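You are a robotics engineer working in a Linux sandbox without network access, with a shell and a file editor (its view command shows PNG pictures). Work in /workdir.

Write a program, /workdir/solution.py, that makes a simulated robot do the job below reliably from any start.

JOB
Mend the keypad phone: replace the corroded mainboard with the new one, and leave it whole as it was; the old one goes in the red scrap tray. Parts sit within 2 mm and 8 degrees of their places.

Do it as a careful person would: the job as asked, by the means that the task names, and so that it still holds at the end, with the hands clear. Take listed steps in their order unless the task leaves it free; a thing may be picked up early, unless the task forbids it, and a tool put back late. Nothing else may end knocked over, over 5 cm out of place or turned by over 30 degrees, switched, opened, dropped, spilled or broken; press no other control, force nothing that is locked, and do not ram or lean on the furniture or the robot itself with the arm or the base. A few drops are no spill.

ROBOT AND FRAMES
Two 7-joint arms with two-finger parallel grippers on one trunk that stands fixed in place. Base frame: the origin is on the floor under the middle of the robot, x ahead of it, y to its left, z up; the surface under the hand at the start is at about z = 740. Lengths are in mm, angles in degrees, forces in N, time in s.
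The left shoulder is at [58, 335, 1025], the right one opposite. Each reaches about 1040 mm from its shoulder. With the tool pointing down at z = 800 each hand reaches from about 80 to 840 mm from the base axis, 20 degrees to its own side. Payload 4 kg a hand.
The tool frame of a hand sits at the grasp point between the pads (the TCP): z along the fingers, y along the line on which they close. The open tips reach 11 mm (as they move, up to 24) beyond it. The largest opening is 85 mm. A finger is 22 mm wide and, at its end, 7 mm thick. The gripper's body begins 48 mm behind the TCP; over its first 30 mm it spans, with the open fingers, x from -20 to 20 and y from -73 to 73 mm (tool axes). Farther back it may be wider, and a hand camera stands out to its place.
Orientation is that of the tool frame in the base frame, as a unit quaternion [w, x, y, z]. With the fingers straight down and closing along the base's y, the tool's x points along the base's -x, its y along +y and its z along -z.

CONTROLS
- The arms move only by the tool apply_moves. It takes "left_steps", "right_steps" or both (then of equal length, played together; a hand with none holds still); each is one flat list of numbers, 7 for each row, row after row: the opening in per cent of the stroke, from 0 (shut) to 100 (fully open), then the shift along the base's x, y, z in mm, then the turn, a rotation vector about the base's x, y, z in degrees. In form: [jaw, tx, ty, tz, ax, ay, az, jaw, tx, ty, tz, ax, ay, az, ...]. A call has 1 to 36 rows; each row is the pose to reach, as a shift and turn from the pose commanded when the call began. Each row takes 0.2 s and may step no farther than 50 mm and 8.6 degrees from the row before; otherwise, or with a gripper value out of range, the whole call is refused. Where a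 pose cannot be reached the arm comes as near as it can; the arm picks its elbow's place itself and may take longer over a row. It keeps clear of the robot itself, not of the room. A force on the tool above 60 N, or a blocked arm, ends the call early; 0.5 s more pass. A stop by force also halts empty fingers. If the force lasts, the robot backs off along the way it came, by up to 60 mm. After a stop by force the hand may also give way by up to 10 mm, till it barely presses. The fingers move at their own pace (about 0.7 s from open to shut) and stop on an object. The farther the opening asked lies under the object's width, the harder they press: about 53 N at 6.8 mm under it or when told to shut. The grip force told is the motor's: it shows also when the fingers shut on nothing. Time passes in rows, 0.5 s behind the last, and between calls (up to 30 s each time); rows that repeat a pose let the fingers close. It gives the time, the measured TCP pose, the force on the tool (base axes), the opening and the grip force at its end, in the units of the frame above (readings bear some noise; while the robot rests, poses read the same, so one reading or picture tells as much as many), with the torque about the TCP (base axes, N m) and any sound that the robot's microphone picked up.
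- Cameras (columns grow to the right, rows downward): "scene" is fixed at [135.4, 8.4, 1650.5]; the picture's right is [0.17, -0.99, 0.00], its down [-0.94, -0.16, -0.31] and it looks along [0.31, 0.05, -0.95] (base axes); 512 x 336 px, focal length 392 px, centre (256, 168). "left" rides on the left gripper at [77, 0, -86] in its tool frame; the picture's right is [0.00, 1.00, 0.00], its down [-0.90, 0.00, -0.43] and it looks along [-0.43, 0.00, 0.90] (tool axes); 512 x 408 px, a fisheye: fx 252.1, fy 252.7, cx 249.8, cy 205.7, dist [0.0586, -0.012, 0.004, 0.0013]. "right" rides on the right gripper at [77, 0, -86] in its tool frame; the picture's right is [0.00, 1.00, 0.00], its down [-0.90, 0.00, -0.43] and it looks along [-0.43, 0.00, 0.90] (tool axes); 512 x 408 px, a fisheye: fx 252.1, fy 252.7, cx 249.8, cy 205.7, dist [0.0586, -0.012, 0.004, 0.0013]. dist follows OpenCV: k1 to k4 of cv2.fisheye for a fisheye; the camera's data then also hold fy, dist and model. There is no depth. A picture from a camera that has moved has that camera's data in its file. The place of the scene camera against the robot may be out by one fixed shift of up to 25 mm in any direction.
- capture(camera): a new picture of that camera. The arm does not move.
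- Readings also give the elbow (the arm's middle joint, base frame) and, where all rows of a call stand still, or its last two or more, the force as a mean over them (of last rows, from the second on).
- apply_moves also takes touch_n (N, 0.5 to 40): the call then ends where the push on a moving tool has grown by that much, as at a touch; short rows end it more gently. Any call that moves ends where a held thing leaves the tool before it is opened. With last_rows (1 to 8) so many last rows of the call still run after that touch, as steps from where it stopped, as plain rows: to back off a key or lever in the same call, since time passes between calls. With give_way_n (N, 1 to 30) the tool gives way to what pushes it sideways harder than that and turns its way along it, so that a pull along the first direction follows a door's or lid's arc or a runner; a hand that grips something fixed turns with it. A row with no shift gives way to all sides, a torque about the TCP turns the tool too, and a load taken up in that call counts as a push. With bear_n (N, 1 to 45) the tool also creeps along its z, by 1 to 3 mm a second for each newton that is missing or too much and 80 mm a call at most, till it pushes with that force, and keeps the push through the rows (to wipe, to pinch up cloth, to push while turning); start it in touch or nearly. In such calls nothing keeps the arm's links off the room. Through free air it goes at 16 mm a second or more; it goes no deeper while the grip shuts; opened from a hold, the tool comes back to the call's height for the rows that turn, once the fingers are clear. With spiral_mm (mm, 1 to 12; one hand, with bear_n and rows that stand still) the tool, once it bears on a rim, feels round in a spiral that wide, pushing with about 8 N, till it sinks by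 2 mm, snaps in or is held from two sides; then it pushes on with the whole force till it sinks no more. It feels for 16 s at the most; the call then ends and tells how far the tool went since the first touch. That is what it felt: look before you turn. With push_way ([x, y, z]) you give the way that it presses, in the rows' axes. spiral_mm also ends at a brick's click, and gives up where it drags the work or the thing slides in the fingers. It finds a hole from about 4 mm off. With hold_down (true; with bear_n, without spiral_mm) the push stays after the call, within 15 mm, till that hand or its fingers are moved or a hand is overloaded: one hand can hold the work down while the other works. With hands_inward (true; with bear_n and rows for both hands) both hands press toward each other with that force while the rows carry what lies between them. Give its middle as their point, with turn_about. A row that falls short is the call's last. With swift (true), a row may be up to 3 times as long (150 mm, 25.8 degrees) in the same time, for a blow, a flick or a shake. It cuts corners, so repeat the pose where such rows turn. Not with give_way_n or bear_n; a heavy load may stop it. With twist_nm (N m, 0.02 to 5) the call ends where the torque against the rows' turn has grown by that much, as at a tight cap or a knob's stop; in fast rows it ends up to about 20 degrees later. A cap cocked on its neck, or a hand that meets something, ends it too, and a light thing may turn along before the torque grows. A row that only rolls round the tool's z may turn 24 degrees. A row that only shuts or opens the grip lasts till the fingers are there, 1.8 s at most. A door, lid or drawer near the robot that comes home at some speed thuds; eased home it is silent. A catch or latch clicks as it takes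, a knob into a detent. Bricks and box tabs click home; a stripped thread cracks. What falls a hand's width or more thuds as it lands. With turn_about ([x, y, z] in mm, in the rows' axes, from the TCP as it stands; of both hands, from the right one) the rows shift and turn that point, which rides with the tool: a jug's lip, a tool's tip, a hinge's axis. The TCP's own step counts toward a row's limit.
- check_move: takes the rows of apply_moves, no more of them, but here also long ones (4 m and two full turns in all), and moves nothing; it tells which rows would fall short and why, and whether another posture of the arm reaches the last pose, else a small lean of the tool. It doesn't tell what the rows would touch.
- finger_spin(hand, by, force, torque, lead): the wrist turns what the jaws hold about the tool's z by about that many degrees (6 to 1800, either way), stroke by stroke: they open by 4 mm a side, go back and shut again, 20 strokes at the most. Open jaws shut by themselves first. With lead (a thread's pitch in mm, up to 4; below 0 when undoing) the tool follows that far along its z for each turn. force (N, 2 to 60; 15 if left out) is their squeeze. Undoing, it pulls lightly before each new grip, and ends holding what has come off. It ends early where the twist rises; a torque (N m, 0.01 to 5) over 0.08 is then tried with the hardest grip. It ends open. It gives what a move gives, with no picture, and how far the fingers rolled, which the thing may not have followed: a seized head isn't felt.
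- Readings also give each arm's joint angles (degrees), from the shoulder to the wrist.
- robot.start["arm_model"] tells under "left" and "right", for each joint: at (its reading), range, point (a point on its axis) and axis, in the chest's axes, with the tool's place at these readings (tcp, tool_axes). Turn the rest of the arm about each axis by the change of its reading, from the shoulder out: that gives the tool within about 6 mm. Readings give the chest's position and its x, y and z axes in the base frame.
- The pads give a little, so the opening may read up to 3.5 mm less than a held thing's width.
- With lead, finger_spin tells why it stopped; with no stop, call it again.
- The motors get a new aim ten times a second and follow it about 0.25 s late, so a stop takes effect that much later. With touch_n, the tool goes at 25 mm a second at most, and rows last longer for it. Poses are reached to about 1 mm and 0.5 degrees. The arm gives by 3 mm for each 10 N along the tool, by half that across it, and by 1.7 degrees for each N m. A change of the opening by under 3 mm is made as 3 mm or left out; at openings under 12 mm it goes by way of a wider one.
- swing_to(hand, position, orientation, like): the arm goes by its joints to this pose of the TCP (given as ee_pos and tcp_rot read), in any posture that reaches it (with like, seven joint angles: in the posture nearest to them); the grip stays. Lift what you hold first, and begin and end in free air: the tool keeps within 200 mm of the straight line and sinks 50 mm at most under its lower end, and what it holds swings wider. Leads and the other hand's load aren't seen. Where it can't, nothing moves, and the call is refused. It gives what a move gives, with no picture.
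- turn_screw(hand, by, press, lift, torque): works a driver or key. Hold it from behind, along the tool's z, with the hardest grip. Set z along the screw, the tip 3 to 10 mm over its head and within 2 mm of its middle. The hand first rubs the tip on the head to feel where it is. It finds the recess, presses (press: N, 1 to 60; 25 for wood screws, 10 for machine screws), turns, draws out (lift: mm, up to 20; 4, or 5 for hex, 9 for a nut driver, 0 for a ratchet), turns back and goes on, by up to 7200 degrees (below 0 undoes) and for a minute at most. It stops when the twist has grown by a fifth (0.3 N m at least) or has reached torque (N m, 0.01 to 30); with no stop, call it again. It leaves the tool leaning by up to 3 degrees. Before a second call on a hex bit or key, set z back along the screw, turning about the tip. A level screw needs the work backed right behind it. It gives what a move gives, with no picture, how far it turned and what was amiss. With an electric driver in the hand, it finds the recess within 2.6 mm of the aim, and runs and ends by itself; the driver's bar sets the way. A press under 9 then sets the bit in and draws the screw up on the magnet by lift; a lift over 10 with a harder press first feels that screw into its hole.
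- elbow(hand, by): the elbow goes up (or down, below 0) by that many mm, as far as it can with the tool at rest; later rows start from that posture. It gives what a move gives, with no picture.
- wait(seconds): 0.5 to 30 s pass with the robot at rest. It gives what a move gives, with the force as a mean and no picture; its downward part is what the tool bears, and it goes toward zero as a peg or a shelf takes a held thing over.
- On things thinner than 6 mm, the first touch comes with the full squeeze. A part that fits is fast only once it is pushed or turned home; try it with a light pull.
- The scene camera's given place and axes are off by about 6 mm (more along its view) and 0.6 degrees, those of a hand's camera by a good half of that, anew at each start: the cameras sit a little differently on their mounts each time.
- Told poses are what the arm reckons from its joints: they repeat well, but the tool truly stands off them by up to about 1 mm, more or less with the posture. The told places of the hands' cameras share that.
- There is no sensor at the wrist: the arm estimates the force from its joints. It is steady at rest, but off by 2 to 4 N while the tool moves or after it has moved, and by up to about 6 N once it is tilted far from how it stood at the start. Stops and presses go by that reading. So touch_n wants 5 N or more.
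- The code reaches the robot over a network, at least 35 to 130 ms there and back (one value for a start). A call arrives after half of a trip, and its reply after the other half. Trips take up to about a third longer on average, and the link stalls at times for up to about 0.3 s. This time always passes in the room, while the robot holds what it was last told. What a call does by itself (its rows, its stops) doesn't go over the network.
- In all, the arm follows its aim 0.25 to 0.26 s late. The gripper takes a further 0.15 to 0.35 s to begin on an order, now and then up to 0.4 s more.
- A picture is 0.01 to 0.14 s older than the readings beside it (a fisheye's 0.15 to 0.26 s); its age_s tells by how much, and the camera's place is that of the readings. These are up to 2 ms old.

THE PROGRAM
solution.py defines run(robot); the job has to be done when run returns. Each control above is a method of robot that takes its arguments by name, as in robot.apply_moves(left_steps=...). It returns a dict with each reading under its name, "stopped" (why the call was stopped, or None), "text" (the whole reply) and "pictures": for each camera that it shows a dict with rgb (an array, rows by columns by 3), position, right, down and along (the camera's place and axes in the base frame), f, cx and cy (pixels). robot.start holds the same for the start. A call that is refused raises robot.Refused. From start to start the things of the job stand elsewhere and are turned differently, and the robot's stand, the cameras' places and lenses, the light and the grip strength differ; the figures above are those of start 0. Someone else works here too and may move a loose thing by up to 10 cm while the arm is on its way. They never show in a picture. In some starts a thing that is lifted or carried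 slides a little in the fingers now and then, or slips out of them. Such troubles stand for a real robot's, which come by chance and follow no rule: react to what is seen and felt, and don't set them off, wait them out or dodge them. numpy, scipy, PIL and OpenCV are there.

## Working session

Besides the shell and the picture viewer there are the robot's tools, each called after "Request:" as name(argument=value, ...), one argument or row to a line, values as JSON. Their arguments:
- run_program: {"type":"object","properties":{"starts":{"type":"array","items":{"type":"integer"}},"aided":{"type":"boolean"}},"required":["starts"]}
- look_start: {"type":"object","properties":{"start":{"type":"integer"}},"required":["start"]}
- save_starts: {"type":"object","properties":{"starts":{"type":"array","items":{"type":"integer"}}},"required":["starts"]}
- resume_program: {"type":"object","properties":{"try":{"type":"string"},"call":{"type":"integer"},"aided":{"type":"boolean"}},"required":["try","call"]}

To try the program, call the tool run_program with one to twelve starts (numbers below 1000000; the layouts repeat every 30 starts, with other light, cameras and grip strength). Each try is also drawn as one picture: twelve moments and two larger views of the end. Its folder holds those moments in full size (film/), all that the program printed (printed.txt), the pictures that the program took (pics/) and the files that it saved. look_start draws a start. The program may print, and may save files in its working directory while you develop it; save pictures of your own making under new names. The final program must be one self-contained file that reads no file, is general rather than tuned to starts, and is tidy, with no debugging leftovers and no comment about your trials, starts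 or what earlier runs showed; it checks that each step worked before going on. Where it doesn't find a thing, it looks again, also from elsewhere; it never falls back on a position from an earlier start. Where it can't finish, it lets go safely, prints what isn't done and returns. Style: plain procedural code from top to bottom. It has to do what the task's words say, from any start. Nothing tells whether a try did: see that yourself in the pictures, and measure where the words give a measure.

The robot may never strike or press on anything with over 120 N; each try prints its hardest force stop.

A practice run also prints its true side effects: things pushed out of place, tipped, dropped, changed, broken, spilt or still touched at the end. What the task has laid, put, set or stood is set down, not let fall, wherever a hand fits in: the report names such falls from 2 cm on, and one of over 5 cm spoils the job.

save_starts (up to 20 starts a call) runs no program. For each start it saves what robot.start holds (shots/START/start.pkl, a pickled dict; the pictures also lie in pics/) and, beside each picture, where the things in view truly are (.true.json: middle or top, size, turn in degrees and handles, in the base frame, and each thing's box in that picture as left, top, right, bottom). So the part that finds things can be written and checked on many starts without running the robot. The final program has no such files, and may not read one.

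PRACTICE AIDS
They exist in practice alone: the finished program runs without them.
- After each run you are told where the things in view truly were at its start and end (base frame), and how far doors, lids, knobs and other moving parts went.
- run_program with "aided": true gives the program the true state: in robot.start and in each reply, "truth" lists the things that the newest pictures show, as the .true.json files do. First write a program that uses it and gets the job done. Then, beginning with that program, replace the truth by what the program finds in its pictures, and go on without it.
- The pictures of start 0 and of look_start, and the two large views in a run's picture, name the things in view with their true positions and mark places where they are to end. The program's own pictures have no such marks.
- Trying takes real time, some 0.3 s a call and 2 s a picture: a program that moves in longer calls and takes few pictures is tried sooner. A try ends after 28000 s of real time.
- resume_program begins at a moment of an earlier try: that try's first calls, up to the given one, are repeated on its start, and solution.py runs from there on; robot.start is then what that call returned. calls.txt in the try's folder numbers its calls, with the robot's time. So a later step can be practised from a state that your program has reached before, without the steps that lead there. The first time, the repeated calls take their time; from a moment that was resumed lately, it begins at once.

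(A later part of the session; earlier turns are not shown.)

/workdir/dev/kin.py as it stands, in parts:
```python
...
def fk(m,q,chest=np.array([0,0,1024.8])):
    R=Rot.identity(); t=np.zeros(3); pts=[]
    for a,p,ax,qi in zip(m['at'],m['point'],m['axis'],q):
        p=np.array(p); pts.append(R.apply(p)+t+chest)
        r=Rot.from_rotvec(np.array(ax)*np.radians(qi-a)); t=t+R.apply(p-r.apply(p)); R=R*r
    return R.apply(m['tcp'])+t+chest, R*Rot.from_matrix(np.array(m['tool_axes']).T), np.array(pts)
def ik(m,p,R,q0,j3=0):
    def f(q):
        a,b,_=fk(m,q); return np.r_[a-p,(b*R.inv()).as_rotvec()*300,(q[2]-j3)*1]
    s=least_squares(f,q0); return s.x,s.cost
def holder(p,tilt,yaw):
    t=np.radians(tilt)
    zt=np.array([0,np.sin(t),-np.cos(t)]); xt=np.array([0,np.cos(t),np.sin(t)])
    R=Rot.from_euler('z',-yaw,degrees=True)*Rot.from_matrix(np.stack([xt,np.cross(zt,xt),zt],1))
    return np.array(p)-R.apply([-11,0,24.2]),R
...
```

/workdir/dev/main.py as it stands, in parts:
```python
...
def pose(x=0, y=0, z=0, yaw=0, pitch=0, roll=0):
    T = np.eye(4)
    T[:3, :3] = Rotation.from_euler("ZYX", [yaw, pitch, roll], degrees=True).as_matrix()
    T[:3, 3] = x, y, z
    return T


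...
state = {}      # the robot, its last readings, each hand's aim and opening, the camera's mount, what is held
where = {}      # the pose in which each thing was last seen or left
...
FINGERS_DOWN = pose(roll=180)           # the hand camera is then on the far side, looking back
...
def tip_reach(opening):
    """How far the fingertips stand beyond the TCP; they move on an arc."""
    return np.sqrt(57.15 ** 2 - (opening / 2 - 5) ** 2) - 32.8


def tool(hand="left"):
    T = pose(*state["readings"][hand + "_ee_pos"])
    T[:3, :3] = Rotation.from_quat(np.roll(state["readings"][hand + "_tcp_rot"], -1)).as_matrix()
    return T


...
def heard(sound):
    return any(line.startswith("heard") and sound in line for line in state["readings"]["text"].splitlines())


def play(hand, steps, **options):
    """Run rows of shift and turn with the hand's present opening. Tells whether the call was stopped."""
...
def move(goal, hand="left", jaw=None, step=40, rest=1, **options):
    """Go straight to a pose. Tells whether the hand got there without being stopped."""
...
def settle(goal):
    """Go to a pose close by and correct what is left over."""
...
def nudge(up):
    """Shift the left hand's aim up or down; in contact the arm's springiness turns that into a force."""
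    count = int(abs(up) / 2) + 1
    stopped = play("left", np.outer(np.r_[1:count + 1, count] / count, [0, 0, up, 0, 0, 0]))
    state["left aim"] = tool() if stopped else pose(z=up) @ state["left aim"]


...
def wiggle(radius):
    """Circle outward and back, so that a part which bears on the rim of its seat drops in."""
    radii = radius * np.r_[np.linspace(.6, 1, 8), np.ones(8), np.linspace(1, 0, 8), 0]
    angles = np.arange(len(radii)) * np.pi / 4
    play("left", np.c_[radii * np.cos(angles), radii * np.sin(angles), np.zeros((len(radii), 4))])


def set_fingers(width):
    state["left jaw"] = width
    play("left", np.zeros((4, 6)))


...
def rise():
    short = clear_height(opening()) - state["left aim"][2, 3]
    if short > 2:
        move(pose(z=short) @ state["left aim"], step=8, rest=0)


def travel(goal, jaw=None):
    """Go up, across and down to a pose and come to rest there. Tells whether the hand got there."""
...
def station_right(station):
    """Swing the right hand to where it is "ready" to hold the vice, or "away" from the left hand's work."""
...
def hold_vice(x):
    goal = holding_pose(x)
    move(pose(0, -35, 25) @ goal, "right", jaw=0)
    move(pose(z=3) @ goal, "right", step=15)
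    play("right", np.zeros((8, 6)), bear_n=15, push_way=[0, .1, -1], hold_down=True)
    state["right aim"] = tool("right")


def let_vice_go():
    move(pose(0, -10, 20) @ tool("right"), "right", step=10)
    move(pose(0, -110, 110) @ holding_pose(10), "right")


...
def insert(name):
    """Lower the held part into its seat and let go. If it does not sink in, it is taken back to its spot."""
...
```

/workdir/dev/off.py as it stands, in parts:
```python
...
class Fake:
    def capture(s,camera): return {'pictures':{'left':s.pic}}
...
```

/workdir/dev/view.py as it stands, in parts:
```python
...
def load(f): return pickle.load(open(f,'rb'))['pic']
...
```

View /workdir/runs/023_start9/film.png

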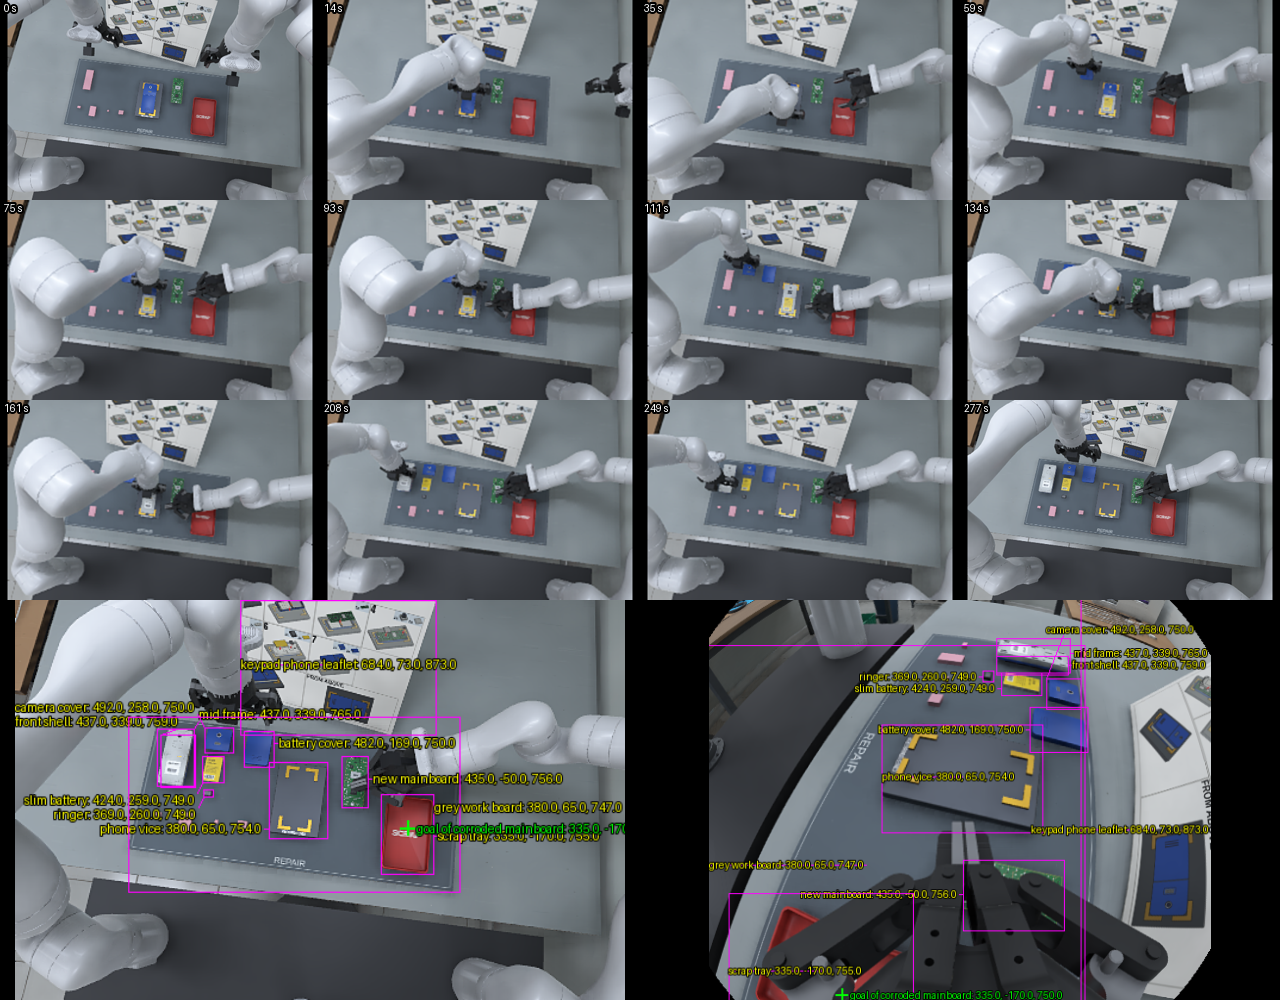

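```bash
cd /workdir && grep "right hand" runs/023_start9/printed.txt runs/023_start26/printed.txt | cut -c1-230; python3 - <<'E'
import pickle,glob
for d in ('023_start9','023_start26'):
    last=None
    for f in sorted(glob.glob(f'runs/{d}/v0[0-3]*.pkl')):
        r=pickle.load(open(f,'rb'))['r']; x=(r['right_joint angles'],r['right_elbow'],r['right_ee_pos'])
        if x!=last: print(f[-8:],r['time_s'],*x)
        last=x
print('021')
last=None
import os
for f in sorted(glob.glob('runs/021_start4/*.pkl'),key=lambda f:pickle.load(open(f,'rb'))['r']['time_s']):
    r=pickle.load(open(f,'rb'))['r']; x=(r['right_joint angles'],r['right_elbow'],r['right_ee_pos'])
    if x!=last: print(f[-14:],r['time_s'],*x)
    last=x
E
sed -n 1,400p runs/023_start9/calls.txt | sed -n '14,60p' | cut -c1-150; cat dev/kin.py; cat dev/e13.py | head -30
```

```text
runs/023_start9/printed.txt:    83    STOPPED stopped in row 1 (right hand): the arm was blocked (upper arm on something outside); the commanded pose is now the measured one
runs/023_start9/printed.txt:    87    STOPPED stopped in row 9 (right hand): the arm was blocked; the commanded pose is now the measured one
runs/023_start9/printed.txt:    96    STOPPED stopped in row 2 (right hand): the arm was blocked (upper arm on something outside); the commanded pose is now the measured one
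runs/023_start9/printed.txt:    97    STOPPED stopped in row 2 (right hand): the arm was blocked; the commanded pose is now the measured one
runs/023_start9/printed.txt:   202    STOPPED stopped in row 4 (right hand): the arm was blocked; the commanded pose is now the measured one
v001.pkl 7.0 [-53.4, 14.0, -55.3, 106.6, 12.6, 65.8, 173.7] [110.9, -412.0, 1434.1] [396.0, -374.3, 997.6]
v002.pkl 10.5 [-53.4, 14.0, -55.3, 106.6, 12.6, 65.9, 173.7] [110.9, -412.0, 1434.1] [396.1, -374.1, 997.6]
v004.pkl 15.8 [-53.4, 14.0, -55.3, 106.6, 12.6, 65.9, 173.7] [110.9, -412.0, 1434.1] [396.0, -374.1, 997.6]
v005.pkl 17.7 [-53.4, 14.0, -55.3, 106.6, 12.6, 65.9, 173.7] [110.9, -412.0, 1434.1] [396.1, -374.1, 997.6]
v006.pkl 29.4 [-53.2, 14.1, -55.3, 106.5, 12.6, 65.9, 173.6] [112.0, -412.9, 1434.1] [396.8, -373.8, 997.9]
v007.pkl 30.8 [-53.3, 14.1, -55.3, 106.5, 12.6, 65.9, 173.6] [112.0, -412.9, 1434.1] [396.7, -373.8, 997.9]
v008.pkl 36.7 [-5.5, 38.8, 0.5, 115.6, -56.7, 67.1, 154.2] [321.9, -361.0, 1351.8] [393.4, -124.8, 891.2]
v009.pkl 70.1 [-3.7, 38.6, -1.2, 115.8, -58.2, 64.8, 152.7] [321.9, -352.0, 1354.0] [393.2, -105.0, 890.8]
v010.pkl 72.1 [-3.7, 38.6, -1.2, 115.8, -58.2, 64.8, 152.7] [321.9, -352.0, 1354.0] [393.2, -105.1, 890.8]
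v011.pkl 73.5 [-3.7, 38.6, -1.2, 115.8, -58.2, 64.9, 152.7] [321.9, -352.0, 1354.0] [393.3, -105.0, 890.9]
v012.pkl 75.1 [-3.7, 38.6, -1.2, 115.8, -58.2, 64.9, 152.7] [321.9, -352.0, 1354.0] [393.5, -105.1, 890.9]
v013.pkl 112.6 [-28.9, 71.7, -56.0, 126.5, -26.7, 4.5, 124.2] [403.9, -528.9, 1162.1] [352.8, -28.0, 794.7]
v014.pkl 114.9 [-28.9, 71.6, -56.0, 126.5, -26.6, 4.6, 124.2] [403.9, -528.9, 1162.1] [352.8, -28.1, 794.8]
v015.pkl 116.7 [-28.9, 71.6, -55.9, 126.5, -26.6, 4.6, 124.2] [403.9, -528.9, 1162.1] [352.9, -28.0, 794.8]
v016.pkl 118.9 [-28.9, 71.7, -55.9, 126.5, -26.6, 4.6, 124.2] [403.9, -528.9, 1162.1] [352.9, -28.1, 794.7]
v017.pkl 120.6 [-28.9, 71.7, -55.9, 126.5, -26.6, 4.6, 124.2] [403.9, -528.9, 1162.1] [352.9, -28.0, 794.7]
v018.pkl 122.8 [-28.9, 71.6, -55.9, 126.5, -26.6, 4.6, 124.2] [403.9, -528.9, 1162.1] [352.9, -28.1, 794.8]
v019.pkl 124.3 [-28.9, 71.7, -55.9, 126.5, -26.6, 4.6, 124.2] [403.9, -528.9, 1162.1] [352.9, -28.0, 794.7]
v021.pkl 147.9 [-28.9, 71.7, -56.0, 126.5, -26.6, 4.6, 124.2] [403.9, -528.9, 1162.1] [352.9, -28.0, 794.7]
v022.pkl 150.1 [-28.9, 71.6, -56.0, 126.5, -26.6, 4.5, 124.2] [403.9, -528.9, 1162.1] [352.8, -28.1, 794.8]
v023.pkl 151.9 [-28.9, 71.7, -56.0, 126.5, -26.6, 4.6, 124.2] [403.9, -528.9, 1162.1] [352.9, -28.0, 794.7]
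v025.pkl 155.6 [-28.9, 71.6, -55.9, 126.5, -26.6, 4.6, 124.1] [403.9, -528.9, 1162.1] [353.0, -28.0, 794.7]
v026.pkl 157.5 [-28.9, 71.7, -56.0, 126.5, -26.6, 4.6, 124.1] [403.9, -528.9, 1162.1] [352.9, -28.0, 794.7]
v028.pkl 180.4 [-28.9, 71.6, -56.0, 126.5, -26.5, 4.5, 124.1] [403.9, -528.9, 1162.1] [352.8, -28.1, 794.8]
v029.pkl 181.8 [-28.9, 71.7, -56.0, 126.5, -26.5, 4.5, 124.1] [403.9, -528.9, 1162.1] [352.9, -28.0, 794.7]
v031.pkl 216.0 [-31.5, 61.6, -55.0, 113.2, -15.9, 31.2, 112.0] [368.9, -529.0, 1230.0] [402.0, -61.5, 852.6]
v033.pkl 222.8 [-31.5, 61.6, -55.0, 113.2, -15.9, 31.2, 112.0] [368.9, -529.0, 1230.0] [402.1, -61.5, 852.6]
v035.pkl 225.9 [-31.5, 61.6, -55.0, 113.2, -15.9, 31.2, 112.0] [368.9, -529.0, 1230.0] [402.1, -61.6, 852.6]
v036.pkl 228.1 [-31.5, 61.6, -55.0, 113.2, -15.9, 31.1, 112.0] [368.9, -529.0, 1230.0] [402.1, -61.5, 852.6]
v037.pkl 232.8 [-31.5, 61.6, -55.0, 113.2, -15.9, 31.2, 112.0] [368.9, -529.0, 1230.0] [402.1, -61.6, 852.6]
v038.pkl 234.3 [-31.5, 61.6, -55.0, 113.2, -15.9, 31.1, 112.0] [368.9, -529.0, 1230.0] [402.1, -61.5, 852.6]
v039.pkl 236.3 [-31.5, 61.6, -55.0, 113.2, -15.9, 31.1, 112.0] [368.9, -529.0, 1230.0] [402.1, -61.6, 852.6]
v001.pkl 7.1 [7.3, 21.7, -4.1, 88.5, 1.6, 69.8, 168.4] [214.9, -315.9, 1415.9] [502.5, -249.6, 998.2]
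v002.pkl 10.5 [7.3, 21.7, -4.1, 88.5, 1.6, 69.8, 168.4] [214.9, -315.9, 1415.9] [502.4, -249.6, 998.1]
v003.pkl 14.0 [7.3, 21.7, -4.1, 88.5, 1.6, 69.8, 168.4] [214.9, -315.9, 1415.9] [502.5, -249.6, 998.1]
v004.pkl 15.6 [7.3, 21.7, -4.1, 88.5, 1.6, 69.8, 168.4] [214.9, -315.9, 1415.9] [502.4, -249.5, 998.1]
v005.pkl 17.4 [7.3, 21.7, -4.1, 88.5, 1.6, 69.8, 168.4] [214.9, -315.9, 1415.9] [502.5, -249.6, 998.2]
v006.pkl 28.8 [7.3, 21.7, -4.1, 88.5, 1.6, 69.8, 168.4] [214.9, -315.9, 1415.9] [502.5, -249.6, 998.1]
v007.pkl 30.3 [7.3, 21.7, -4.1, 88.5, 1.6, 69.8, 168.4] [214.9, -315.9, 1415.9] [502.4, -249.5, 998.1]
v008.pkl 32.1 [7.3, 21.7, -4.1, 88.5, 1.6, 69.8, 168.4] [214.9, -315.9, 1415.9] [502.5, -249.6, 998.2]
v009.pkl 33.8 [7.3, 21.7, -4.1, 88.5, 1.6, 69.8, 168.4] [214.9, -315.9, 1415.9] [502.5, -249.4, 998.2]
v010.pkl 36.2 [7.3, 21.7, -4.1, 88.5, 1.6, 69.8, 168.4] [214.9, -315.9, 1415.9] [502.4, -249.7, 998.2]
v011.pkl 38.3 [7.3, 21.7, -4.1, 88.5, 1.6, 69.8, 168.3] [214.9, -315.9, 1415.9] [502.4, -249.4, 998.1]
v012.pkl 40.5 [7.3, 21.7, -4.1, 88.5, 1.6, 69.8, 168.4] [214.9, -315.9, 1415.9] [502.5, -249.6, 998.2]
v014.pkl 44.4 [7.3, 21.7, -4.1, 88.5, 1.6, 69.8, 168.4] [214.9, -315.9, 1415.9] [502.4, -249.6, 998.1]
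v015.pkl 45.7 [7.3, 21.7, -4.1, 88.5, 1.6, 69.8, 168.3] [214.9, -315.9, 1415.9] [502.3, -249.5, 998.1]
v016.pkl 51.0 [4.9, 46.7, -3.0, 94.6, -59.3, 66.6, 137.2] [365.0, -309.0, 1313.9] [493.0, -24.8, 892.3]
v017.pkl 84.6 [6.4, 46.9, -4.2, 94.2, -60.1, 64.6, 135.8] [366.2, -301.0, 1312.8] [492.6, -4.5, 891.6]
v018.pkl 86.3 [6.4, 46.9, -4.3, 94.2, -60.1, 64.6, 135.8] [366.2, -301.0, 1312.8] [492.7, -4.5, 891.6]
v019.pkl 87.6 [6.4, 46.9, -4.2, 94.2, -60.1, 64.6, 135.8] [366.2, -301.0, 1312.8] [492.7, -4.5, 891.7]
v020.pkl 89.1 [6.4, 46.9, -4.2, 94.1, -60.1, 64.6, 135.8] [366.2, -301.0, 1312.8] [492.9, -4.6, 891.8]
v021.pkl 120.8 [7.6, 46.7, -2.4, 94.2, -61.0, 65.5, 136.6] [363.9, -295.2, 1313.0] [492.1, -4.8, 891.4]
v022.pkl 123.0 [7.6, 46.7, -2.4, 94.3, -61.0, 65.5, 136.6] [363.9, -295.2, 1313.0] [492.1, -5.1, 891.5]
v023.pkl 124.3 [7.6, 46.7, -2.4, 94.2, -60.9, 65.5, 136.6] [363.9, -295.2, 1313.0] [492.1, -4.8, 891.4]
v024.pkl 126.1 [7.6, 46.7, -2.4, 94.2, -60.9, 65.5, 136.6] [363.9, -295.2, 1313.0] [492.1, -4.8, 891.5]
v025.pkl 149.4 [7.6, 46.7, -2.4, 94.2, -60.9, 65.5, 136.6] [363.9, -295.2, 1313.0] [492.1, -4.7, 891.5]
v026.pkl 151.5 [7.6, 46.7, -2.4, 94.3, -60.9, 65.5, 136.6] [363.9, -295.2, 1313.0] [492.1, -4.9, 891.5]
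v027.pkl 153.1 [7.6, 46.7, -2.4, 94.2, -60.9, 65.5, 136.6] [363.9, -295.2, 1313.0] [492.2, -4.8, 891.6]
v028.pkl 154.8 [7.6, 46.7, -2.4, 94.2, -60.9, 65.5, 136.6] [363.9, -295.2, 1313.0] [492.2, -4.8, 891.5]
v029.pkl 174.7 [7.6, 46.7, -2.4, 94.2, -60.9, 65.4, 136.6] [363.9, -295.2, 1313.0] [492.1, -4.8, 891.5]
v030.pkl 176.8 [7.6, 46.7, -2.5, 94.3, -60.9, 65.4, 136.6] [363.9, -295.2, 1313.0] [492.1, -4.9, 891.5]
v031.pkl 178.1 [7.6, 46.7, -2.5, 94.2, -60.9, 65.4, 136.5] [363.9, -295.2, 1313.0] [492.1, -4.8, 891.5]
v033.pkl 184.2 [7.6, 46.7, -2.5, 94.2, -60.9, 65.4, 136.5] [363.9, -295.2, 1313.0] [492.2, -4.8, 891.5]
v036.pkl 188.5 [7.6, 46.7, -2.5, 94.2, -60.9, 65.4, 136.5] [363.9, -295.2, 1313.0] [492.1, -4.8, 891.5]
v037.pkl 192.8 [7.5, 46.7, -2.5, 94.3, -60.9, 65.4, 136.6] [363.9, -295.2, 1313.0] [492.2, -5.0, 891.5]
v038.pkl 194.1 [7.6, 46.7, -2.5, 94.2, -60.9, 65.4, 136.5] [363.9, -295.2, 1313.0] [492.2, -4.8, 891.5]
021
/door_seat.pkl 13.9 [-4.5, 39.3, -8.2, 115.6, -59.3, 59.8, 150.1] [325.0, -356.0, 1350.9] [393.1, -74.2, 891.0]
door_hover.pkl 15.1 [-4.5, 39.3, -8.3, 115.6, -59.3, 59.8, 150.1] [325.0, -356.0, 1350.9] [393.3, -74.1, 891.1]
/door_grip.pkl 18.9 [-4.5, 39.3, -8.3, 115.6, -59.3, 59.8, 150.1] [325.0, -356.0, 1350.9] [393.2, -74.1, 891.0]
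t4/door_up.pkl 33.8 [-1.9, 40.2, -9.7, 115.3, -61.1, 56.8, 149.0] [330.9, -345.0, 1346.9] [392.9, -52.0, 883.8]
or_carried.pkl 91.1 [-3.2, 40.3, -11.4, 115.6, -61.0, 56.1, 149.0] [331.1, -351.1, 1346.0] [391.9, -51.1, 885.4]
4/door_mat.pkl 97.4 [-3.2, 40.3, -11.4, 115.6, -61.0, 56.1, 149.0] [331.1, -351.1, 1346.0] [391.8, -51.0, 885.4]
4/cap_seat.pkl 100.0 [-3.2, 40.3, -11.4, 115.7, -61.0, 56.1, 149.0] [331.1, -351.1, 1346.0] [391.8, -51.1, 885.4]
/cap_hover.pkl 101.2 [-3.2, 40.3, -11.4, 115.6, -61.0, 56.1, 148.9] [329.9, -351.0, 1347.0] [392.0, -51.1, 885.5]
4/cap_grip.pkl 104.9 [-3.2, 40.3, -11.4, 115.6, -61.0, 56.1, 148.9] [331.0, -351.0, 1346.0] [391.9, -51.0, 885.4]
rt4/cap_up.pkl 120.0 [30.2, 44.1, 37.2, 116.6, -75.2, 84.8, 160.4] [318.9, -186.9, 1323.8] [393.0, -52.6, 885.4]
ap_carried.pkl 175.9 [29.3, 43.9, 35.9, 116.6, -75.0, 84.0, 160.2] [320.0, -191.0, 1324.8] [393.1, -52.8, 884.4]
t4/cap_mat.pkl 182.2 [29.3, 43.9, 35.8, 116.6, -75.0, 83.9, 160.2] [320.0, -191.0, 1324.8] [393.0, -52.7, 884.3]
4/bat_seat.pkl 185.2 [29.3, 43.9, 35.8, 116.6, -75.0, 83.9, 160.2] [320.1, -192.1, 1324.9] [393.0, -52.8, 884.4]
/bat_hover.pkl 186.9 [29.3, 43.9, 35.8, 116.6, -75.0, 83.9, 160.2] [320.1, -192.1, 1324.9] [393.1, -52.8, 884.4]
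rt4/bat_up.pkl 195.6 [29.3, 43.9, 35.8, 116.6, -75.0, 83.9, 160.2] [320.1, -192.1, 1324.9] [393.0, -52.8, 884.4]
at_carried.pkl 212.9 [29.3, 43.9, 35.8, 116.6, -75.0, 83.9, 160.2] [320.1, -192.1, 1324.9] [393.1, -52.8, 884.4]
t4/bat_mat.pkl 219.4 [29.3, 43.9, 35.8, 116.6, -75.0, 83.9, 160.2] [320.1, -192.1, 1324.9] [393.0, -52.8, 884.5]
inger_seat.pkl 222.2 [29.3, 43.9, 35.8, 116.6, -75.0, 83.9, 160.2] [320.1, -192.1, 1324.9] [393.0, -53.0, 884.4]
nger_hover.pkl 223.5 [29.3, 43.9, 35.8, 116.6, -75.0, 83.9, 160.2] [320.1, -192.1, 1324.9] [392.9, -52.8, 884.5]
inger_grip.pkl 227.1 [29.3, 43.9, 35.8, 116.6, -75.0, 83.9, 160.2] [320.1, -192.1, 1324.9] [392.7, -52.7, 884.4]
er_carried.pkl 249.0 [29.3, 43.9, 35.8, 116.6, -75.0, 83.9, 160.2] [320.1, -192.1, 1324.9] [392.8, -52.7, 884.5]
ringer_mat.pkl 254.9 [29.3, 43.9, 35.8, 116.6, -75.0, 83.9, 160.2] [320.1, -192.1, 1324.9] [392.7, -52.7, 884.4]
frame_seat.pkl 257.8 [29.2, 43.9, 35.8, 116.6, -75.0, 83.9, 160.2] [320.1, -192.1, 1324.9] [392.7, -52.8, 884.4]
rame_hover.pkl 259.1 [29.3, 43.9, 35.7, 116.6, -75.0, 83.9, 160.2] [320.1, -192.1, 1324.9] [392.8, -52.7, 884.5]
frame_grip.pkl 262.9 [29.3, 43.9, 35.7, 116.6, -75.0, 83.9, 160.2] [320.1, -192.1, 1324.9] [392.7, -52.7, 884.4]
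4/frame_up.pkl 278.9 [28.2, 43.4, 34.0, 116.7, -74.6, 82.6, 160.0] [320.0, -198.0, 1328.0] [391.9, -52.2, 883.9]
me_carried.pkl 336.8 [27.2, 42.8, 32.3, 116.7, -74.2, 81.4, 159.6] [320.0, -204.2, 1331.0] [391.7, -51.5, 884.8]
/frame_mat.pkl 343.2 [27.2, 42.8, 32.3, 116.7, -74.2, 81.4, 159.5] [320.0, -204.2, 1331.0] [391.6, -51.4, 884.7]
board_seat.pkl 346.6 [27.2, 42.8, 32.2, 116.7, -74.2, 81.4, 159.6] [320.0, -204.2, 1331.0] [391.7, -51.5, 884.7]
4/lid_seat.pkl 347.9 [27.2, 42.8, 32.2, 116.7, -74.2, 81.4, 159.5] [320.0, -204.2, 1331.0] [391.8, -51.5, 884.7]
4/cam_seat.pkl 349.3 [27.2, 42.8, 32.2, 116.7, -74.2, 81.4, 159.5] [320.0, -204.2, 1331.0] [391.8, -51.4, 884.8]
14 23.0 s apply_moves
15 26.2 s apply_moves
16 28.2 s apply_moves
17 29.4 s apply_moves
18 29.5 s capture
19 30.8 s apply_moves
20 30.9 s capture
21 35.3 s swing_to
22 36.7 s apply_moves
23 36.8 s capture
24 38.9 s apply_moves
25 39.9 s apply_moves
26 40.9 s apply_moves
27 41.9 s apply_moves
28 43.8 s apply_moves
29 45.4 s apply_moves
30 46.8 s apply_moves
31 49.0 s apply_moves
32 50.0 s apply_moves
33 51.1 s apply_moves
34 52.2 s apply_moves
35 53.6 s apply_moves
36 55.2 s apply_moves
37 56.2 s apply_moves
38 58.6 s apply_moves
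39 61.2 s apply_moves
40 65.0 s apply_moves
41 66.9 s apply_moves
42 68.7 s apply_moves
43 70.1 s apply_moves
44 70.2 s capture
45 72.1 s apply_moves
46 72.2 s capture
47 73.5 s apply_moves
48 73.6 s capture
49 75.1 s apply_moves
50 75.2 s capture
51 77.3 s apply_moves
52 78.3 s apply_moves
53 79.3 s apply_moves
54 80.3 s apply_moves
55 81.3 s apply_moves
56 83.3 s apply_moves
57 87.2 s apply_moves
58 89.4 s apply_moves
59 91.6 s apply_moves
60 92.7 s apply_moves
import numpy as np, pickle
from scipy.spatial.transform import Rotation as Rot
from scipy.optimize import least_squares
def fk(m,q,chest=np.array([0,0,1024.8])):
    R=Rot.identity(); t=np.zeros(3); pts=[]
    for a,p,ax,qi in zip(m['at'],m['point'],m['axis'],q):
        p=np.array(p); pts.append(R.apply(p)+t+chest)
        r=Rot.from_rotvec(np.array(ax)*np.radians(qi-a)); t=t+R.apply(p-r.apply(p)); R=R*r
    return R.apply(m['tcp'])+t+chest, R*Rot.from_matrix(np.array(m['tool_axes']).T), np.array(pts)
def ik(m,p,R,q0,j3=0):
    def f(q):
        a,b,_=fk(m,q); return np.r_[a-p,(b*R.inv()).as_rotvec()*300,(q[2]-j3)*1]
    s=least_squares(f,q0); return s.x,s.cost
def holder(p,tilt,yaw):
    t=np.radians(tilt)
    zt=np.array([0,np.sin(t),-np.cos(t)]); xt=np.array([0,np.cos(t),np.sin(t)])
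    R=Rot.from_euler('z',-yaw,degrees=True)*Rot.from_matrix(np.stack([xt,np.cross(zt,xt),zt],1))
    return np.array(p)-R.apply([-11,0,24.2]),R
DOWN=Rot.from_quat([0,1,0,0])
def run(robot):
    init(robot); h='left'
    V=np.array(thing('phone vice')['centre'],float); V[2]=0
    p,R=holder(V+[10,-46,758]); swing('right',p+[0,-130,110],R,[5,40,0,105,-60,68,143])
    turn_left()
    for k,(yaw,cx,cy,z) in enumerate([(0,0,0,960),(0,45,0,845),(0,-20,0,845),(70,0,0,960),(70,35,10,850),(-70,-35,-10,850),(-70,0,0,960)]):
        R=Rot.from_euler('z',yaw,degrees=True)*WORK
        c=R.apply(CAM); move(h,V+[cx-c[0],cy-c[1],z],R,hold=1); snap(h,f'cal{k}')
    move(h,V+[0,0,830],WORK,hold=2)
    w=78; move(h,V+[0,0,758+tip(w)+4],jaw=w/.85,hold=2)
    for i in range(2):
        move(h,V+[0,0,758+tip(w)-5],step=0.8,touch_n=6); r=S['r']; print('plate',pose(h)[0][2]-tip(r['left_opening']),r['left_opening'],r['left_wrist_force'])
        move(h,V+[0,0,758+tip(w)+4])
    move(h,V+[0,0,830],hold=1)
    log=[]
    rng=np.random.default_rng(0)
    for d in [[0,0,-1]]*6+[[0,0,1]]*4+[[0,.3,0]]*6+[[0,-.3,0]]*6+[[.3,0,0]]*6+[[-.3,0,0]]*6+[[0,0,0]]*2+[[0,0,-6],[0,0,6]]*4:
        move(h,S[h]['p']+d,hold=1); log.append(np.r_[d,pose(h)[0]-S[h]['p'],(pose(h)[1]*WORK.inv()).as_rotvec(degrees=True)])
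    np.save('log.npy',log)
```

```bash
cd /workdir && cat > /tmp/k.py <<'E'
import sys; sys.path.insert(0,'dev')
from kin import *
np.set_printoptions(precision=0,suppress=True,linewidth=200)
m=pickle.load(open('shots/9/start.pkl','rb'))['arm_model']['right']
print(m['range'])
for V in ((380,15),(380,65),(380,165),(480,15),(480,165)):
    print(V)
    for x,yaw,tilt in ((40,-15,55),(-30,0,55),(-30,-15,55),(-30,-25,55),(0,-15,55),(70,-15,55)):
        p,R=holder([V[0]+x,V[1]-46,758],tilt,yaw)
        q,c=ik(m,p,R,[0,40,0,115,-58,65,153]); print('  ',x,yaw,q,'%.1f'%c,'elbow',fk(m,q)[2][3])
E
python3 /tmp/k.py
```

```text
[[-175.0, 175.0], [-126.0, 126.0], [-175.0, 175.0], [2.0, 145.0], [-175.0, 175.0], [-117.0, 117.0], [-175.0, 175.0]]
(380, 15)
   40 -15 [  5.  56.   0. 109. -71.  59. 162.] 0.0 elbow [ 407. -303. 1262.]
   -30 0 [   6.   55.    0.  135. -102.   57.  191.] 0.0 elbow [ 402. -299. 1269.]
   -30 -15 [  6.  54.   0. 122. -79.  56. 175.] 0.0 elbow [ 399. -298. 1272.]
   -30 -25 [  8.  55.  -0. 114. -66.  59. 167.] 0.0 elbow [ 402. -288. 1266.]
   0 -15 [  6.  55.   0. 117. -75.  57. 170.] 0.0 elbow [ 401. -300. 1269.]
   70 -15 [  5.  57.   0. 103. -68.  61. 157.] 0.0 elbow [ 412. -305. 1254.]
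(380, 65)
   40 -15 [ 12.  56.   0. 107. -76.  58. 160.] 0.0 elbow [ 403. -264. 1260.]
   -30 0 [  16.   54.    0.  133. -110.   57.  189.] 0.0 elbow [ 391. -243. 1270.]
   -30 -15 [ 14.  54.  -0. 121. -85.  55. 174.] 0.0 elbow [ 392. -252. 1271.]
   -30 -25 [ 15.  55.  -0. 112. -71.  58. 165.] 0.0 elbow [ 396. -247. 1265.]
   0 -15 [ 13.  55.  -0. 115. -81.  56. 168.] 0.0 elbow [ 396. -258. 1268.]
   70 -15 [ 11.  57.   0. 101. -72.  59. 155.] 0.0 elbow [ 409. -267. 1251.]
(380, 165)
   40 -15 [ 24.  57.   0. 101. -84.  55. 154.] 0.0 elbow [ 387. -191. 1251.]
   -30 0 [  32.   54.    0.  126. -122.   55.  180.] 0.0 elbow [ 351. -155. 1273.]
   -30 -15 [ 28.  55.  -0. 114. -95.  53. 166.] 0.0 elbow [ 367. -174. 1266.]
   -30 -25 [ 27.  57.  -0. 105. -79.  56. 157.] 0.0 elbow [ 376. -175. 1256.]
   0 -15 [ 26.  56.  -0. 108. -90.  54. 161.] 0.0 elbow [ 375. -182. 1261.]
   70 -15 [ 22.  59.   0.  95. -79.  56. 149.] 0.0 elbow [ 395. -197. 1241.]
(480, 15)
   40 -15 [  4.  61.  -0.  88. -62.  66. 146.] 0.0 elbow [ 428. -308. 1228.]
   -30 0 [  5.  55.  -0. 117. -88.  55. 169.] 0.0 elbow [ 402. -308. 1269.]
   -30 -15 [  5.  57.   0. 103. -68.  61. 157.] 0.0 elbow [ 412. -305. 1254.]
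   -30 -25 [  6.  60.  -0.  93. -57.  67. 152.] 0.0 elbow [ 421. -295. 1238.]
   0 -15 [  5.  59.  -0.  97. -65.  63. 152.] 0.0 elbow [ 419. -306. 1244.]
   70 -15 [  4.  63.  -0.  81. -60.  68. 142.] 0.0 elbow [ 436. -309. 1213.]
(480, 165)
   40 -15 [ 20.  64.   0.  80. -71.  60. 137.] 0.0 elbow [ 417. -208. 1212.]
   -30 0 [  25.   56.    0.  109. -104.   50.  162.] 0.0 elbow [ 378. -188. 1262.]
   -30 -15 [ 22.  59.   0.  95. -79.  56. 149.] 0.0 elbow [ 395. -197. 1241.]
   -30 -25 [ 22.  62.   0.  85. -67.  63. 142.] 0.0 elbow [ 406. -194. 1222.]
   0 -15 [ 21.  61.   0.  89. -75.  57. 144.] 0.0 elbow [ 404. -202. 1230.]
   70 -15 [ 19.  66.   0.  73. -68.  62. 132.] 0.0 elbow [ 426. -211. 1196.]
```

```bash
cd /workdir && cat > dev/x1.py <<'E'

def tr(n): return [t for t in state['robot'].capture(camera='scene')['truth'] if n in t['name']]
def run(robot):
    np.set_printoptions(precision=1, suppress=True, linewidth=200)
    state.update(robot=robot, readings=robot.start, held=None, station=None, mount=np.eye(4))
    for hand in ("left", "right"):
        state[hand + " aim"], state[hand + " jaw"] = tool(hand), robot.start[hand + "_opening"]
    c=[t for t in robot.start['truth'] if 'vice' in t['name']][0]['centre']; V=where['vice']=pose(c[0],c[1],758)
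    station_right('ready')
    way = 1 if state["readings"]["left_joint angles"][6] > 0 else -1
    for yaw in (180,-90*way,0): move(V@pose(0,0,100,yaw)@FINGERS_DOWN)
    def F(): return state['readings']['left_mean force'][2]
    def test(tag,x,tips):
        g=V@pose(x,0,tips+tip_reach(54))@FINGERS_DOWN
        travel(g,62); settle(g); set_fingers(46); hold_vice(40); g=tool(); f0=F(); fm=0
        for i in range(40):
            nudge(.6 if i>2 else 1.2); play('left',np.zeros((2,6)))
            if tool()[2,3]>g[2,3]+2.5: break
            fm=max(fm,f0-F())
        p=robot.capture(camera='right')['truth']; z={t['name']:t['foot_top_z'][0] for t in p if 'foot_top_z' in t}
        print(tag,'pull %.1f'%fm,'rose %.1f'%(tool()[2,3]-g[2,3]),'shell',z.get('front shell'),'frame',z.get('mid frame'),'vice',z.get('phone vice'),end=' ')
        state['left aim']=tool(); let_vice_go(); move(pose(z=2)@g,step=2); nudge(-1.5); wiggle(1.2); fm=0
        for i in range(12):
            nudge(-1.5)
            if heard('snap'): break
            fm=state['readings']['left_wrist_force'][2]-f0
        print('push %.0f'%fm,heard('snap')); move(g); set_fingers(62); rise()
    test('shell',-15,1.2); test('frame',-15,8.2); test('shell',-15,1.2)
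E
cat dev/main.py dev/x1.py > solution.py
```

```text
(no output)
```

Request:
run_program(
  starts=[9,4,26,0,15,1,2,3],
  aided=true,
)

```text
start 9: the program ran to its end; ended at 184 s after 137 calls; force stops 0; side effects: none; picture: runs/024_start9/film.png
truly, at the start (base frame, mm): new mainboard middle [435.0, -50.0, 756.0], turned -90.0 degrees; front shell middle [380.0, 65.0, 763.0], turned -90.0 degrees; mid frame middle [380.0, 65.0, 769.0], turned -90.0 degrees; battery cover middle [355.0, 65.0, 777.0], turned -90.0 degrees; camera cover middle [417.0, 65.0, 777.0], turned -90.0 degrees; red scrap tray top [335.0, -170.0, 750.0], turned -90.0 degrees; keypad phone leaflet middle [684.0, 73.0, 873.0], turned -100.0 degrees; phone vice middle [380.0, 65.0, 754.0], turned -90.0 degrees; grey work board middle [380.0, 65.0, 747.0], turned -90.0 degrees; scrap tray middle [335.0, -170.0, 755.0], turned -90.0 degrees
truly, at the end (base frame, mm): new mainboard middle [435.0, -50.0, 756.0], turned -90.0 degrees; front shell middle [381.0, 65.0, 764.0], turned -89.0 degrees; mid frame middle [381.0, 65.0, 770.0], turned -89.0 degrees; battery cover middle [355.0, 65.0, 778.0], turned -90.0 degrees; camera cover middle [418.0, 66.0, 778.0], turned -89.0 degrees; red scrap tray top [336.0, -170.0, 750.0], turned -90.0 degrees; phone vice middle [381.0, 65.0, 754.0], turned -89.0 degrees; grey work board middle [380.0, 65.0, 747.0], turned -90.0 degrees; scrap tray middle [336.0, -170.0, 755.0], turned -90.0 degrees; keypad phone leaflet middle [684.0, 73.0, 873.0], turned -100.0 degrees
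shell pull 18.6 rose 7.8 shell 765.0 frame 770.0 vice 746.0 push 23 True
frame pull 17.9 rose 9.2 shell 767.0 frame 772.0 vice 746.0 push 41 False
shell pull 1.0 rose 2.7 shell 761.0 frame 766.0 vice 745.0 push 39 False

start 4: the program ran to its end; ended at 176 s after 134 calls; force stops 0; side effects: none; picture: runs/024_start4/film.png
truly, at the start (base frame, mm): new mainboard middle [435.0, 0.0, 756.0], turned -90.0 degrees; front shell middle [380.0, 115.0, 763.0], turned -90.0 degrees; mid frame middle [380.0, 115.0, 769.0], turned -90.0 degrees; battery cover middle [355.0, 115.0, 777.0], turned -90.0 degrees; camera cover middle [417.0, 115.0, 777.0], turned -90.0 degrees; red scrap tray top [335.0, -120.0, 750.0], turned -90.0 degrees; keypad phone leaflet middle [670.0, 51.0, 873.0], turned -85.0 degrees; scrap tray middle [335.0, -120.0, 755.0], turned -90.0 degrees; phone vice middle [380.0, 115.0, 754.0], turned -90.0 degrees; grey work board middle [380.0, 115.0, 747.0], turned -90.0 degrees
truly, at the end (base frame, mm): new mainboard middle [435.0, 0.0, 756.0], turned -90.0 degrees; front shell middle [382.0, 115.0, 766.0], turned -90.0 degrees; mid frame middle [382.0, 115.0, 772.0], turned -90.0 degrees; battery cover middle [357.0, 116.0, 780.0], turned -90.0 degrees; camera cover middle [419.0, 116.0, 781.0], turned -90.0 degrees; red scrap tray top [335.0, -120.0, 750.0], turned -90.0 degrees; phone vice middle [381.0, 116.0, 754.0], turned -90.0 degrees; grey work board middle [380.0, 115.0, 747.0], turned -90.0 degrees; scrap tray middle [335.0, -120.0, 755.0], turned -90.0 degrees; keypad phone leaflet middle [670.0, 51.0, 873.0], turned -85.0 degrees
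shell pull 25.4 rose 9.2 shell 767.0 frame 772.0 vice 745.0 push 41 False
frame pull 1.9 rose 3.4 shell 762.0 frame 767.0 vice 745.0 push 25 True
shell pull 1.4 rose 3.2 shell 761.0 frame 766.0 vice 745.0 push 38 False

start 26: the program ran to its end; ended at 207 s after 168 calls; force stops 0; side effects: none; picture: runs/024_start26/film.png
truly, at the start (base frame, mm): new mainboard middle [535.0, 50.0, 756.0], turned -90.0 degrees; front shell middle [480.0, 165.0, 763.0], turned -90.0 degrees; mid frame middle [480.0, 165.0, 769.0], turned -90.0 degrees; battery cover middle [455.0, 165.0, 777.0], turned -90.0 degrees; camera cover middle [517.0, 165.0, 777.0], turned -90.0 degrees; red scrap tray top [435.0, -70.0, 750.0], turned -90.0 degrees; scrap tray middle [435.0, -70.0, 755.0], turned -90.0 degrees; phone vice middle [480.0, 165.0, 754.0], turned -90.0 degrees; grey work board middle [480.0, 165.0, 747.0], turned -90.0 degrees; keypad phone leaflet middle [765.0, 240.0, 873.0], turned -86.0 degrees
truly, at the end (base frame, mm): new mainboard middle [536.0, 51.0, 756.0], turned -90.0 degrees; front shell middle [480.0, 167.0, 763.0], turned -90.0 degrees; mid frame middle [480.0, 167.0, 770.0], turned -90.0 degrees; battery cover middle [455.0, 167.0, 778.0], turned -90.0 degrees; camera cover middle [517.0, 166.0, 778.0], turned -90.0 degrees; red scrap tray top [436.0, -70.0, 750.0], turned -90.0 degrees; phone vice middle [480.0, 167.0, 754.0], turned -90.0 degrees; grey work board middle [480.0, 166.0, 747.0], turned -90.0 degrees; scrap tray middle [436.0, -70.0, 755.0], turned -90.0 degrees; keypad phone leaflet middle [765.0, 240.0, 873.0], turned -86.0 degrees
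shell pull 19.5 rose 10.1 shell 768.0 frame 773.0 vice 746.0 push 7 True
frame pull 18.7 rose 11.3 shell 758.0 frame 774.0 vice 746.0 push 38 False
shell pull 21.0 rose 2.9 shell 758.0 frame 766.0 vice 745.0 push 22 False

start 0: the program ran to its end; ended at 167 s after 129 calls; force stops 0; side effects: none; picture: runs/024_start0/film.png
truly, at the start (base frame, mm): new mainboard middle [485.0, 0.0, 756.0], turned -90.0 degrees; front shell middle [430.0, 115.0, 763.0], turned -90.0 degrees; mid frame middle [430.0, 115.0, 769.0], turned -90.0 degrees; battery cover middle [405.0, 115.0, 777.0], turned -90.0 degrees; camera cover middle [467.0, 115.0, 777.0], turned -90.0 degrees; red scrap tray top [385.0, -120.0, 750.0], turned -90.0 degrees; scrap tray middle [385.0, -120.0, 755.0], turned -90.0 degrees; phone vice middle [430.0, 115.0, 754.0], turned -90.0 degrees; grey work board middle [430.0, 115.0, 747.0], turned -90.0 degrees; keypad phone leaflet middle [722.0, 77.0, 873.0], turned -95.0 degrees
truly, at the end (base frame, mm): new mainboard middle [485.0, 0.0, 756.0], turned -90.0 degrees; front shell middle [431.0, 115.0, 764.0], turned -90.0 degrees; mid frame middle [431.0, 115.0, 770.0], turned -90.0 degrees; battery cover middle [406.0, 115.0, 778.0], turned -90.0 degrees; camera cover middle [469.0, 116.0, 778.0], turned -90.0 degrees; red scrap tray top [385.0, -120.0, 750.0], turned -90.0 degrees; phone vice middle [431.0, 115.0, 754.0], turned -90.0 degrees; grey work board middle [431.0, 115.0, 747.0], turned -90.0 degrees; scrap tray middle [385.0, -120.0, 755.0], turned -90.0 degrees; keypad phone leaflet middle [722.0, 77.0, 873.0], turned -95.0 degrees
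shell pull 21.9 rose 9.3 shell 767.0 frame 772.0 vice 745.0 push 35 False
frame pull 1.4 rose 3.4 shell 762.0 frame 767.0 vice 746.0 push 36 False
shell pull 2.2 rose 3.1 shell 762.0 frame 767.0 vice 746.0 push 35 False

start 15: the program ran to its end; ended at 172 s after 136 calls; force stops 0; side effects: none; picture: runs/024_start15/film.png
truly, at the start (base frame, mm): new mainboard middle [485.0, 50.0, 756.0], turned -90.0 degrees; front shell middle [430.0, 165.0, 763.0], turned -90.0 degrees; mid frame middle [430.0, 165.0, 769.0], turned -90.0 degrees; battery cover middle [405.0, 165.0, 777.0], turned -90.0 degrees; camera cover middle [467.0, 165.0, 777.0], turned -90.0 degrees; red scrap tray top [385.0, -70.0, 750.0], turned -90.0 degrees; scrap tray middle [385.0, -70.0, 755.0], turned -90.0 degrees; phone vice middle [430.0, 165.0, 754.0], turned -90.0 degrees; grey work board middle [430.0, 165.0, 747.0], turned -90.0 degrees; keypad phone leaflet middle [745.0, 227.0, 873.0], turned -88.0 degrees
truly, at the end (base frame, mm): new mainboard middle [485.0, 50.0, 756.0], turned -90.0 degrees; front shell middle [432.0, 164.0, 766.0], turned -90.0 degrees; mid frame middle [432.0, 165.0, 772.0], turned -90.0 degrees; battery cover middle [406.0, 165.0, 780.0], turned -90.0 degrees; camera cover middle [469.0, 165.0, 781.0], turned -90.0 degrees; red scrap tray top [385.0, -70.0, 750.0], turned -90.0 degrees; phone vice middle [431.0, 167.0, 754.0], turned -89.0 degrees; grey work board middle [430.0, 165.0, 747.0], turned -90.0 degrees; scrap tray middle [385.0, -70.0, 755.0], turned -90.0 degrees; keypad phone leaflet middle [745.0, 227.0, 873.0], turned -88.0 degrees
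shell pull 20.9 rose 10.1 shell 768.0 frame 773.0 vice 746.0 push 43 False
frame pull 0.0 rose 3.4 shell 761.0 frame 766.0 vice 746.0 push 36 False
shell pull 0.8 rose 3.1 shell 761.0 frame 766.0 vice 745.0 push 34 False

start 1: the program ran to its end; ended at 192 s after 155 calls; force stops 0; side effects: none; picture: runs/024_start1/film.png
truly, at the start (base frame, mm): new mainboard middle [435.0, 50.0, 756.0], turned -90.0 degrees; front shell middle [380.0, 165.0, 763.0], turned -90.0 degrees; mid frame middle [380.0, 165.0, 769.0], turned -90.0 degrees; battery cover middle [355.0, 165.0, 777.0], turned -90.0 degrees; camera cover middle [417.0, 165.0, 777.0], turned -90.0 degrees; red scrap tray top [335.0, -70.0, 750.0], turned -90.0 degrees; scrap tray middle [335.0, -70.0, 755.0], turned -90.0 degrees; keypad phone leaflet middle [700.0, 119.0, 873.0], turned -95.0 degrees; phone vice middle [380.0, 165.0, 754.0], turned -90.0 degrees; grey work board middle [380.0, 165.0, 747.0], turned -90.0 degrees
truly, at the end (base frame, mm): new mainboard middle [435.0, 50.0, 756.0], turned -90.0 degrees; front shell middle [380.0, 167.0, 763.0], turned -89.0 degrees; mid frame middle [380.0, 167.0, 769.0], turned -89.0 degrees; battery cover middle [355.0, 166.0, 777.0], turned -89.0 degrees; camera cover middle [417.0, 167.0, 777.0], turned -89.0 degrees; red scrap tray top [335.0, -70.0, 750.0], turned -90.0 degrees; phone vice middle [380.0, 167.0, 754.0], turned -89.0 degrees; grey work board middle [380.0, 165.0, 747.0], turned -90.0 degrees; scrap tray middle [335.0, -70.0, 755.0], turned -90.0 degrees; keypad phone leaflet middle [700.0, 119.0, 873.0], turned -95.0 degrees
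shell pull 21.1 rose 9.1 shell 766.0 frame 771.0 vice 746.0 push 29 True
frame pull 19.7 rose 9.9 shell 767.0 frame 772.0 vice 746.0 push 29 True
shell pull 22.5 rose 9.6 shell 767.0 frame 772.0 vice 745.0 push 28 True

start 2: the program ran to its end; ended at 178 s after 140 calls; force stops 0; side effects: none; picture: runs/024_start2/film.png
truly, at the start (base frame, mm): new mainboard middle [485.0, 50.0, 756.0], turned -90.0 degrees; front shell middle [430.0, 165.0, 763.0], turned -90.0 degrees; mid frame middle [430.0, 165.0, 769.0], turned -90.0 degrees; battery cover middle [405.0, 165.0, 777.0], turned -90.0 degrees; camera cover middle [467.0, 165.0, 777.0], turned -90.0 degrees; red scrap tray top [385.0, -70.0, 750.0], turned -90.0 degrees; scrap tray middle [385.0, -70.0, 755.0], turned -90.0 degrees; phone vice middle [430.0, 165.0, 754.0], turned -90.0 degrees; grey work board middle [430.0, 165.0, 747.0], turned -90.0 degrees; keypad phone leaflet middle [725.0, 239.0, 873.0], turned -89.0 degrees
truly, at the end (base frame, mm): new mainboard middle [485.0, 50.0, 756.0], turned -90.0 degrees; front shell middle [432.0, 165.0, 766.0], turned -89.0 degrees; mid frame middle [431.0, 165.0, 772.0], turned -89.0 degrees; battery cover middle [406.0, 165.0, 780.0], turned -89.0 degrees; camera cover middle [468.0, 166.0, 781.0], turned -89.0 degrees; red scrap tray top [386.0, -70.0, 750.0], turned -90.0 degrees; phone vice middle [431.0, 167.0, 754.0], turned -89.0 degrees; grey work board middle [430.0, 165.0, 747.0], turned -90.0 degrees; scrap tray middle [386.0, -70.0, 755.0], turned -90.0 degrees; keypad phone leaflet middle [725.0, 239.0, 873.0], turned -89.0 degrees
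shell pull 16.8 rose 8.9 shell 766.0 frame 771.0 vice 745.0 push 37 True
frame pull 20.2 rose 9.5 shell 767.0 frame 772.0 vice 745.0 push 43 False
shell pull 1.3 rose 2.6 shell 760.0 frame 765.0 vice 745.0 push 39 False

start 3: the program ran to its end; ended at 180 s after 135 calls; force stops 0; side effects: none; picture: runs/024_start3/film.png
truly, at the start (base frame, mm): new mainboard middle [535.0, 0.0, 756.0], turned -90.0 degrees; front shell middle [480.0, 115.0, 763.0], turned -90.0 degrees; mid frame middle [480.0, 115.0, 769.0], turned -90.0 degrees; battery cover middle [455.0, 115.0, 777.0], turned -90.0 degrees; camera cover middle [517.0, 115.0, 777.0], turned -90.0 degrees; red scrap tray top [435.0, -120.0, 750.0], turned -90.0 degrees; scrap tray middle [435.0, -120.0, 755.0], turned -90.0 degrees; phone vice middle [480.0, 115.0, 754.0], turned -90.0 degrees; grey work board middle [480.0, 115.0, 747.0], turned -90.0 degrees; keypad phone leaflet middle [803.0, 133.0, 873.0], turned -98.0 degrees
truly, at the end (base frame, mm): new mainboard middle [536.0, 0.0, 756.0], turned -90.0 degrees; front shell middle [481.0, 117.0, 763.0], turned -90.0 degrees; mid frame middle [481.0, 117.0, 769.0], turned -90.0 degrees; battery cover middle [456.0, 116.0, 777.0], turned -90.0 degrees; camera cover middle [518.0, 117.0, 777.0], turned -90.0 degrees; red scrap tray top [435.0, -120.0, 750.0], turned -90.0 degrees; phone vice middle [481.0, 117.0, 754.0], turned -89.0 degrees; grey work board middle [481.0, 115.0, 747.0], turned -90.0 degrees; scrap tray middle [435.0, -120.0, 755.0], turned -90.0 degrees; keypad phone leaflet middle [803.0, 133.0, 873.0], turned -98.0 degrees
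shell pull 17.3 rose 9.7 shell 767.0 frame 772.0 vice 745.0 push 36 False
frame pull 3.0 rose 3.0 shell 761.0 frame 766.0 vice 745.0 push 25 True
shell pull 17.1 rose 9.4 shell 767.0 frame 772.0 vice 745.0 push 9 True
```

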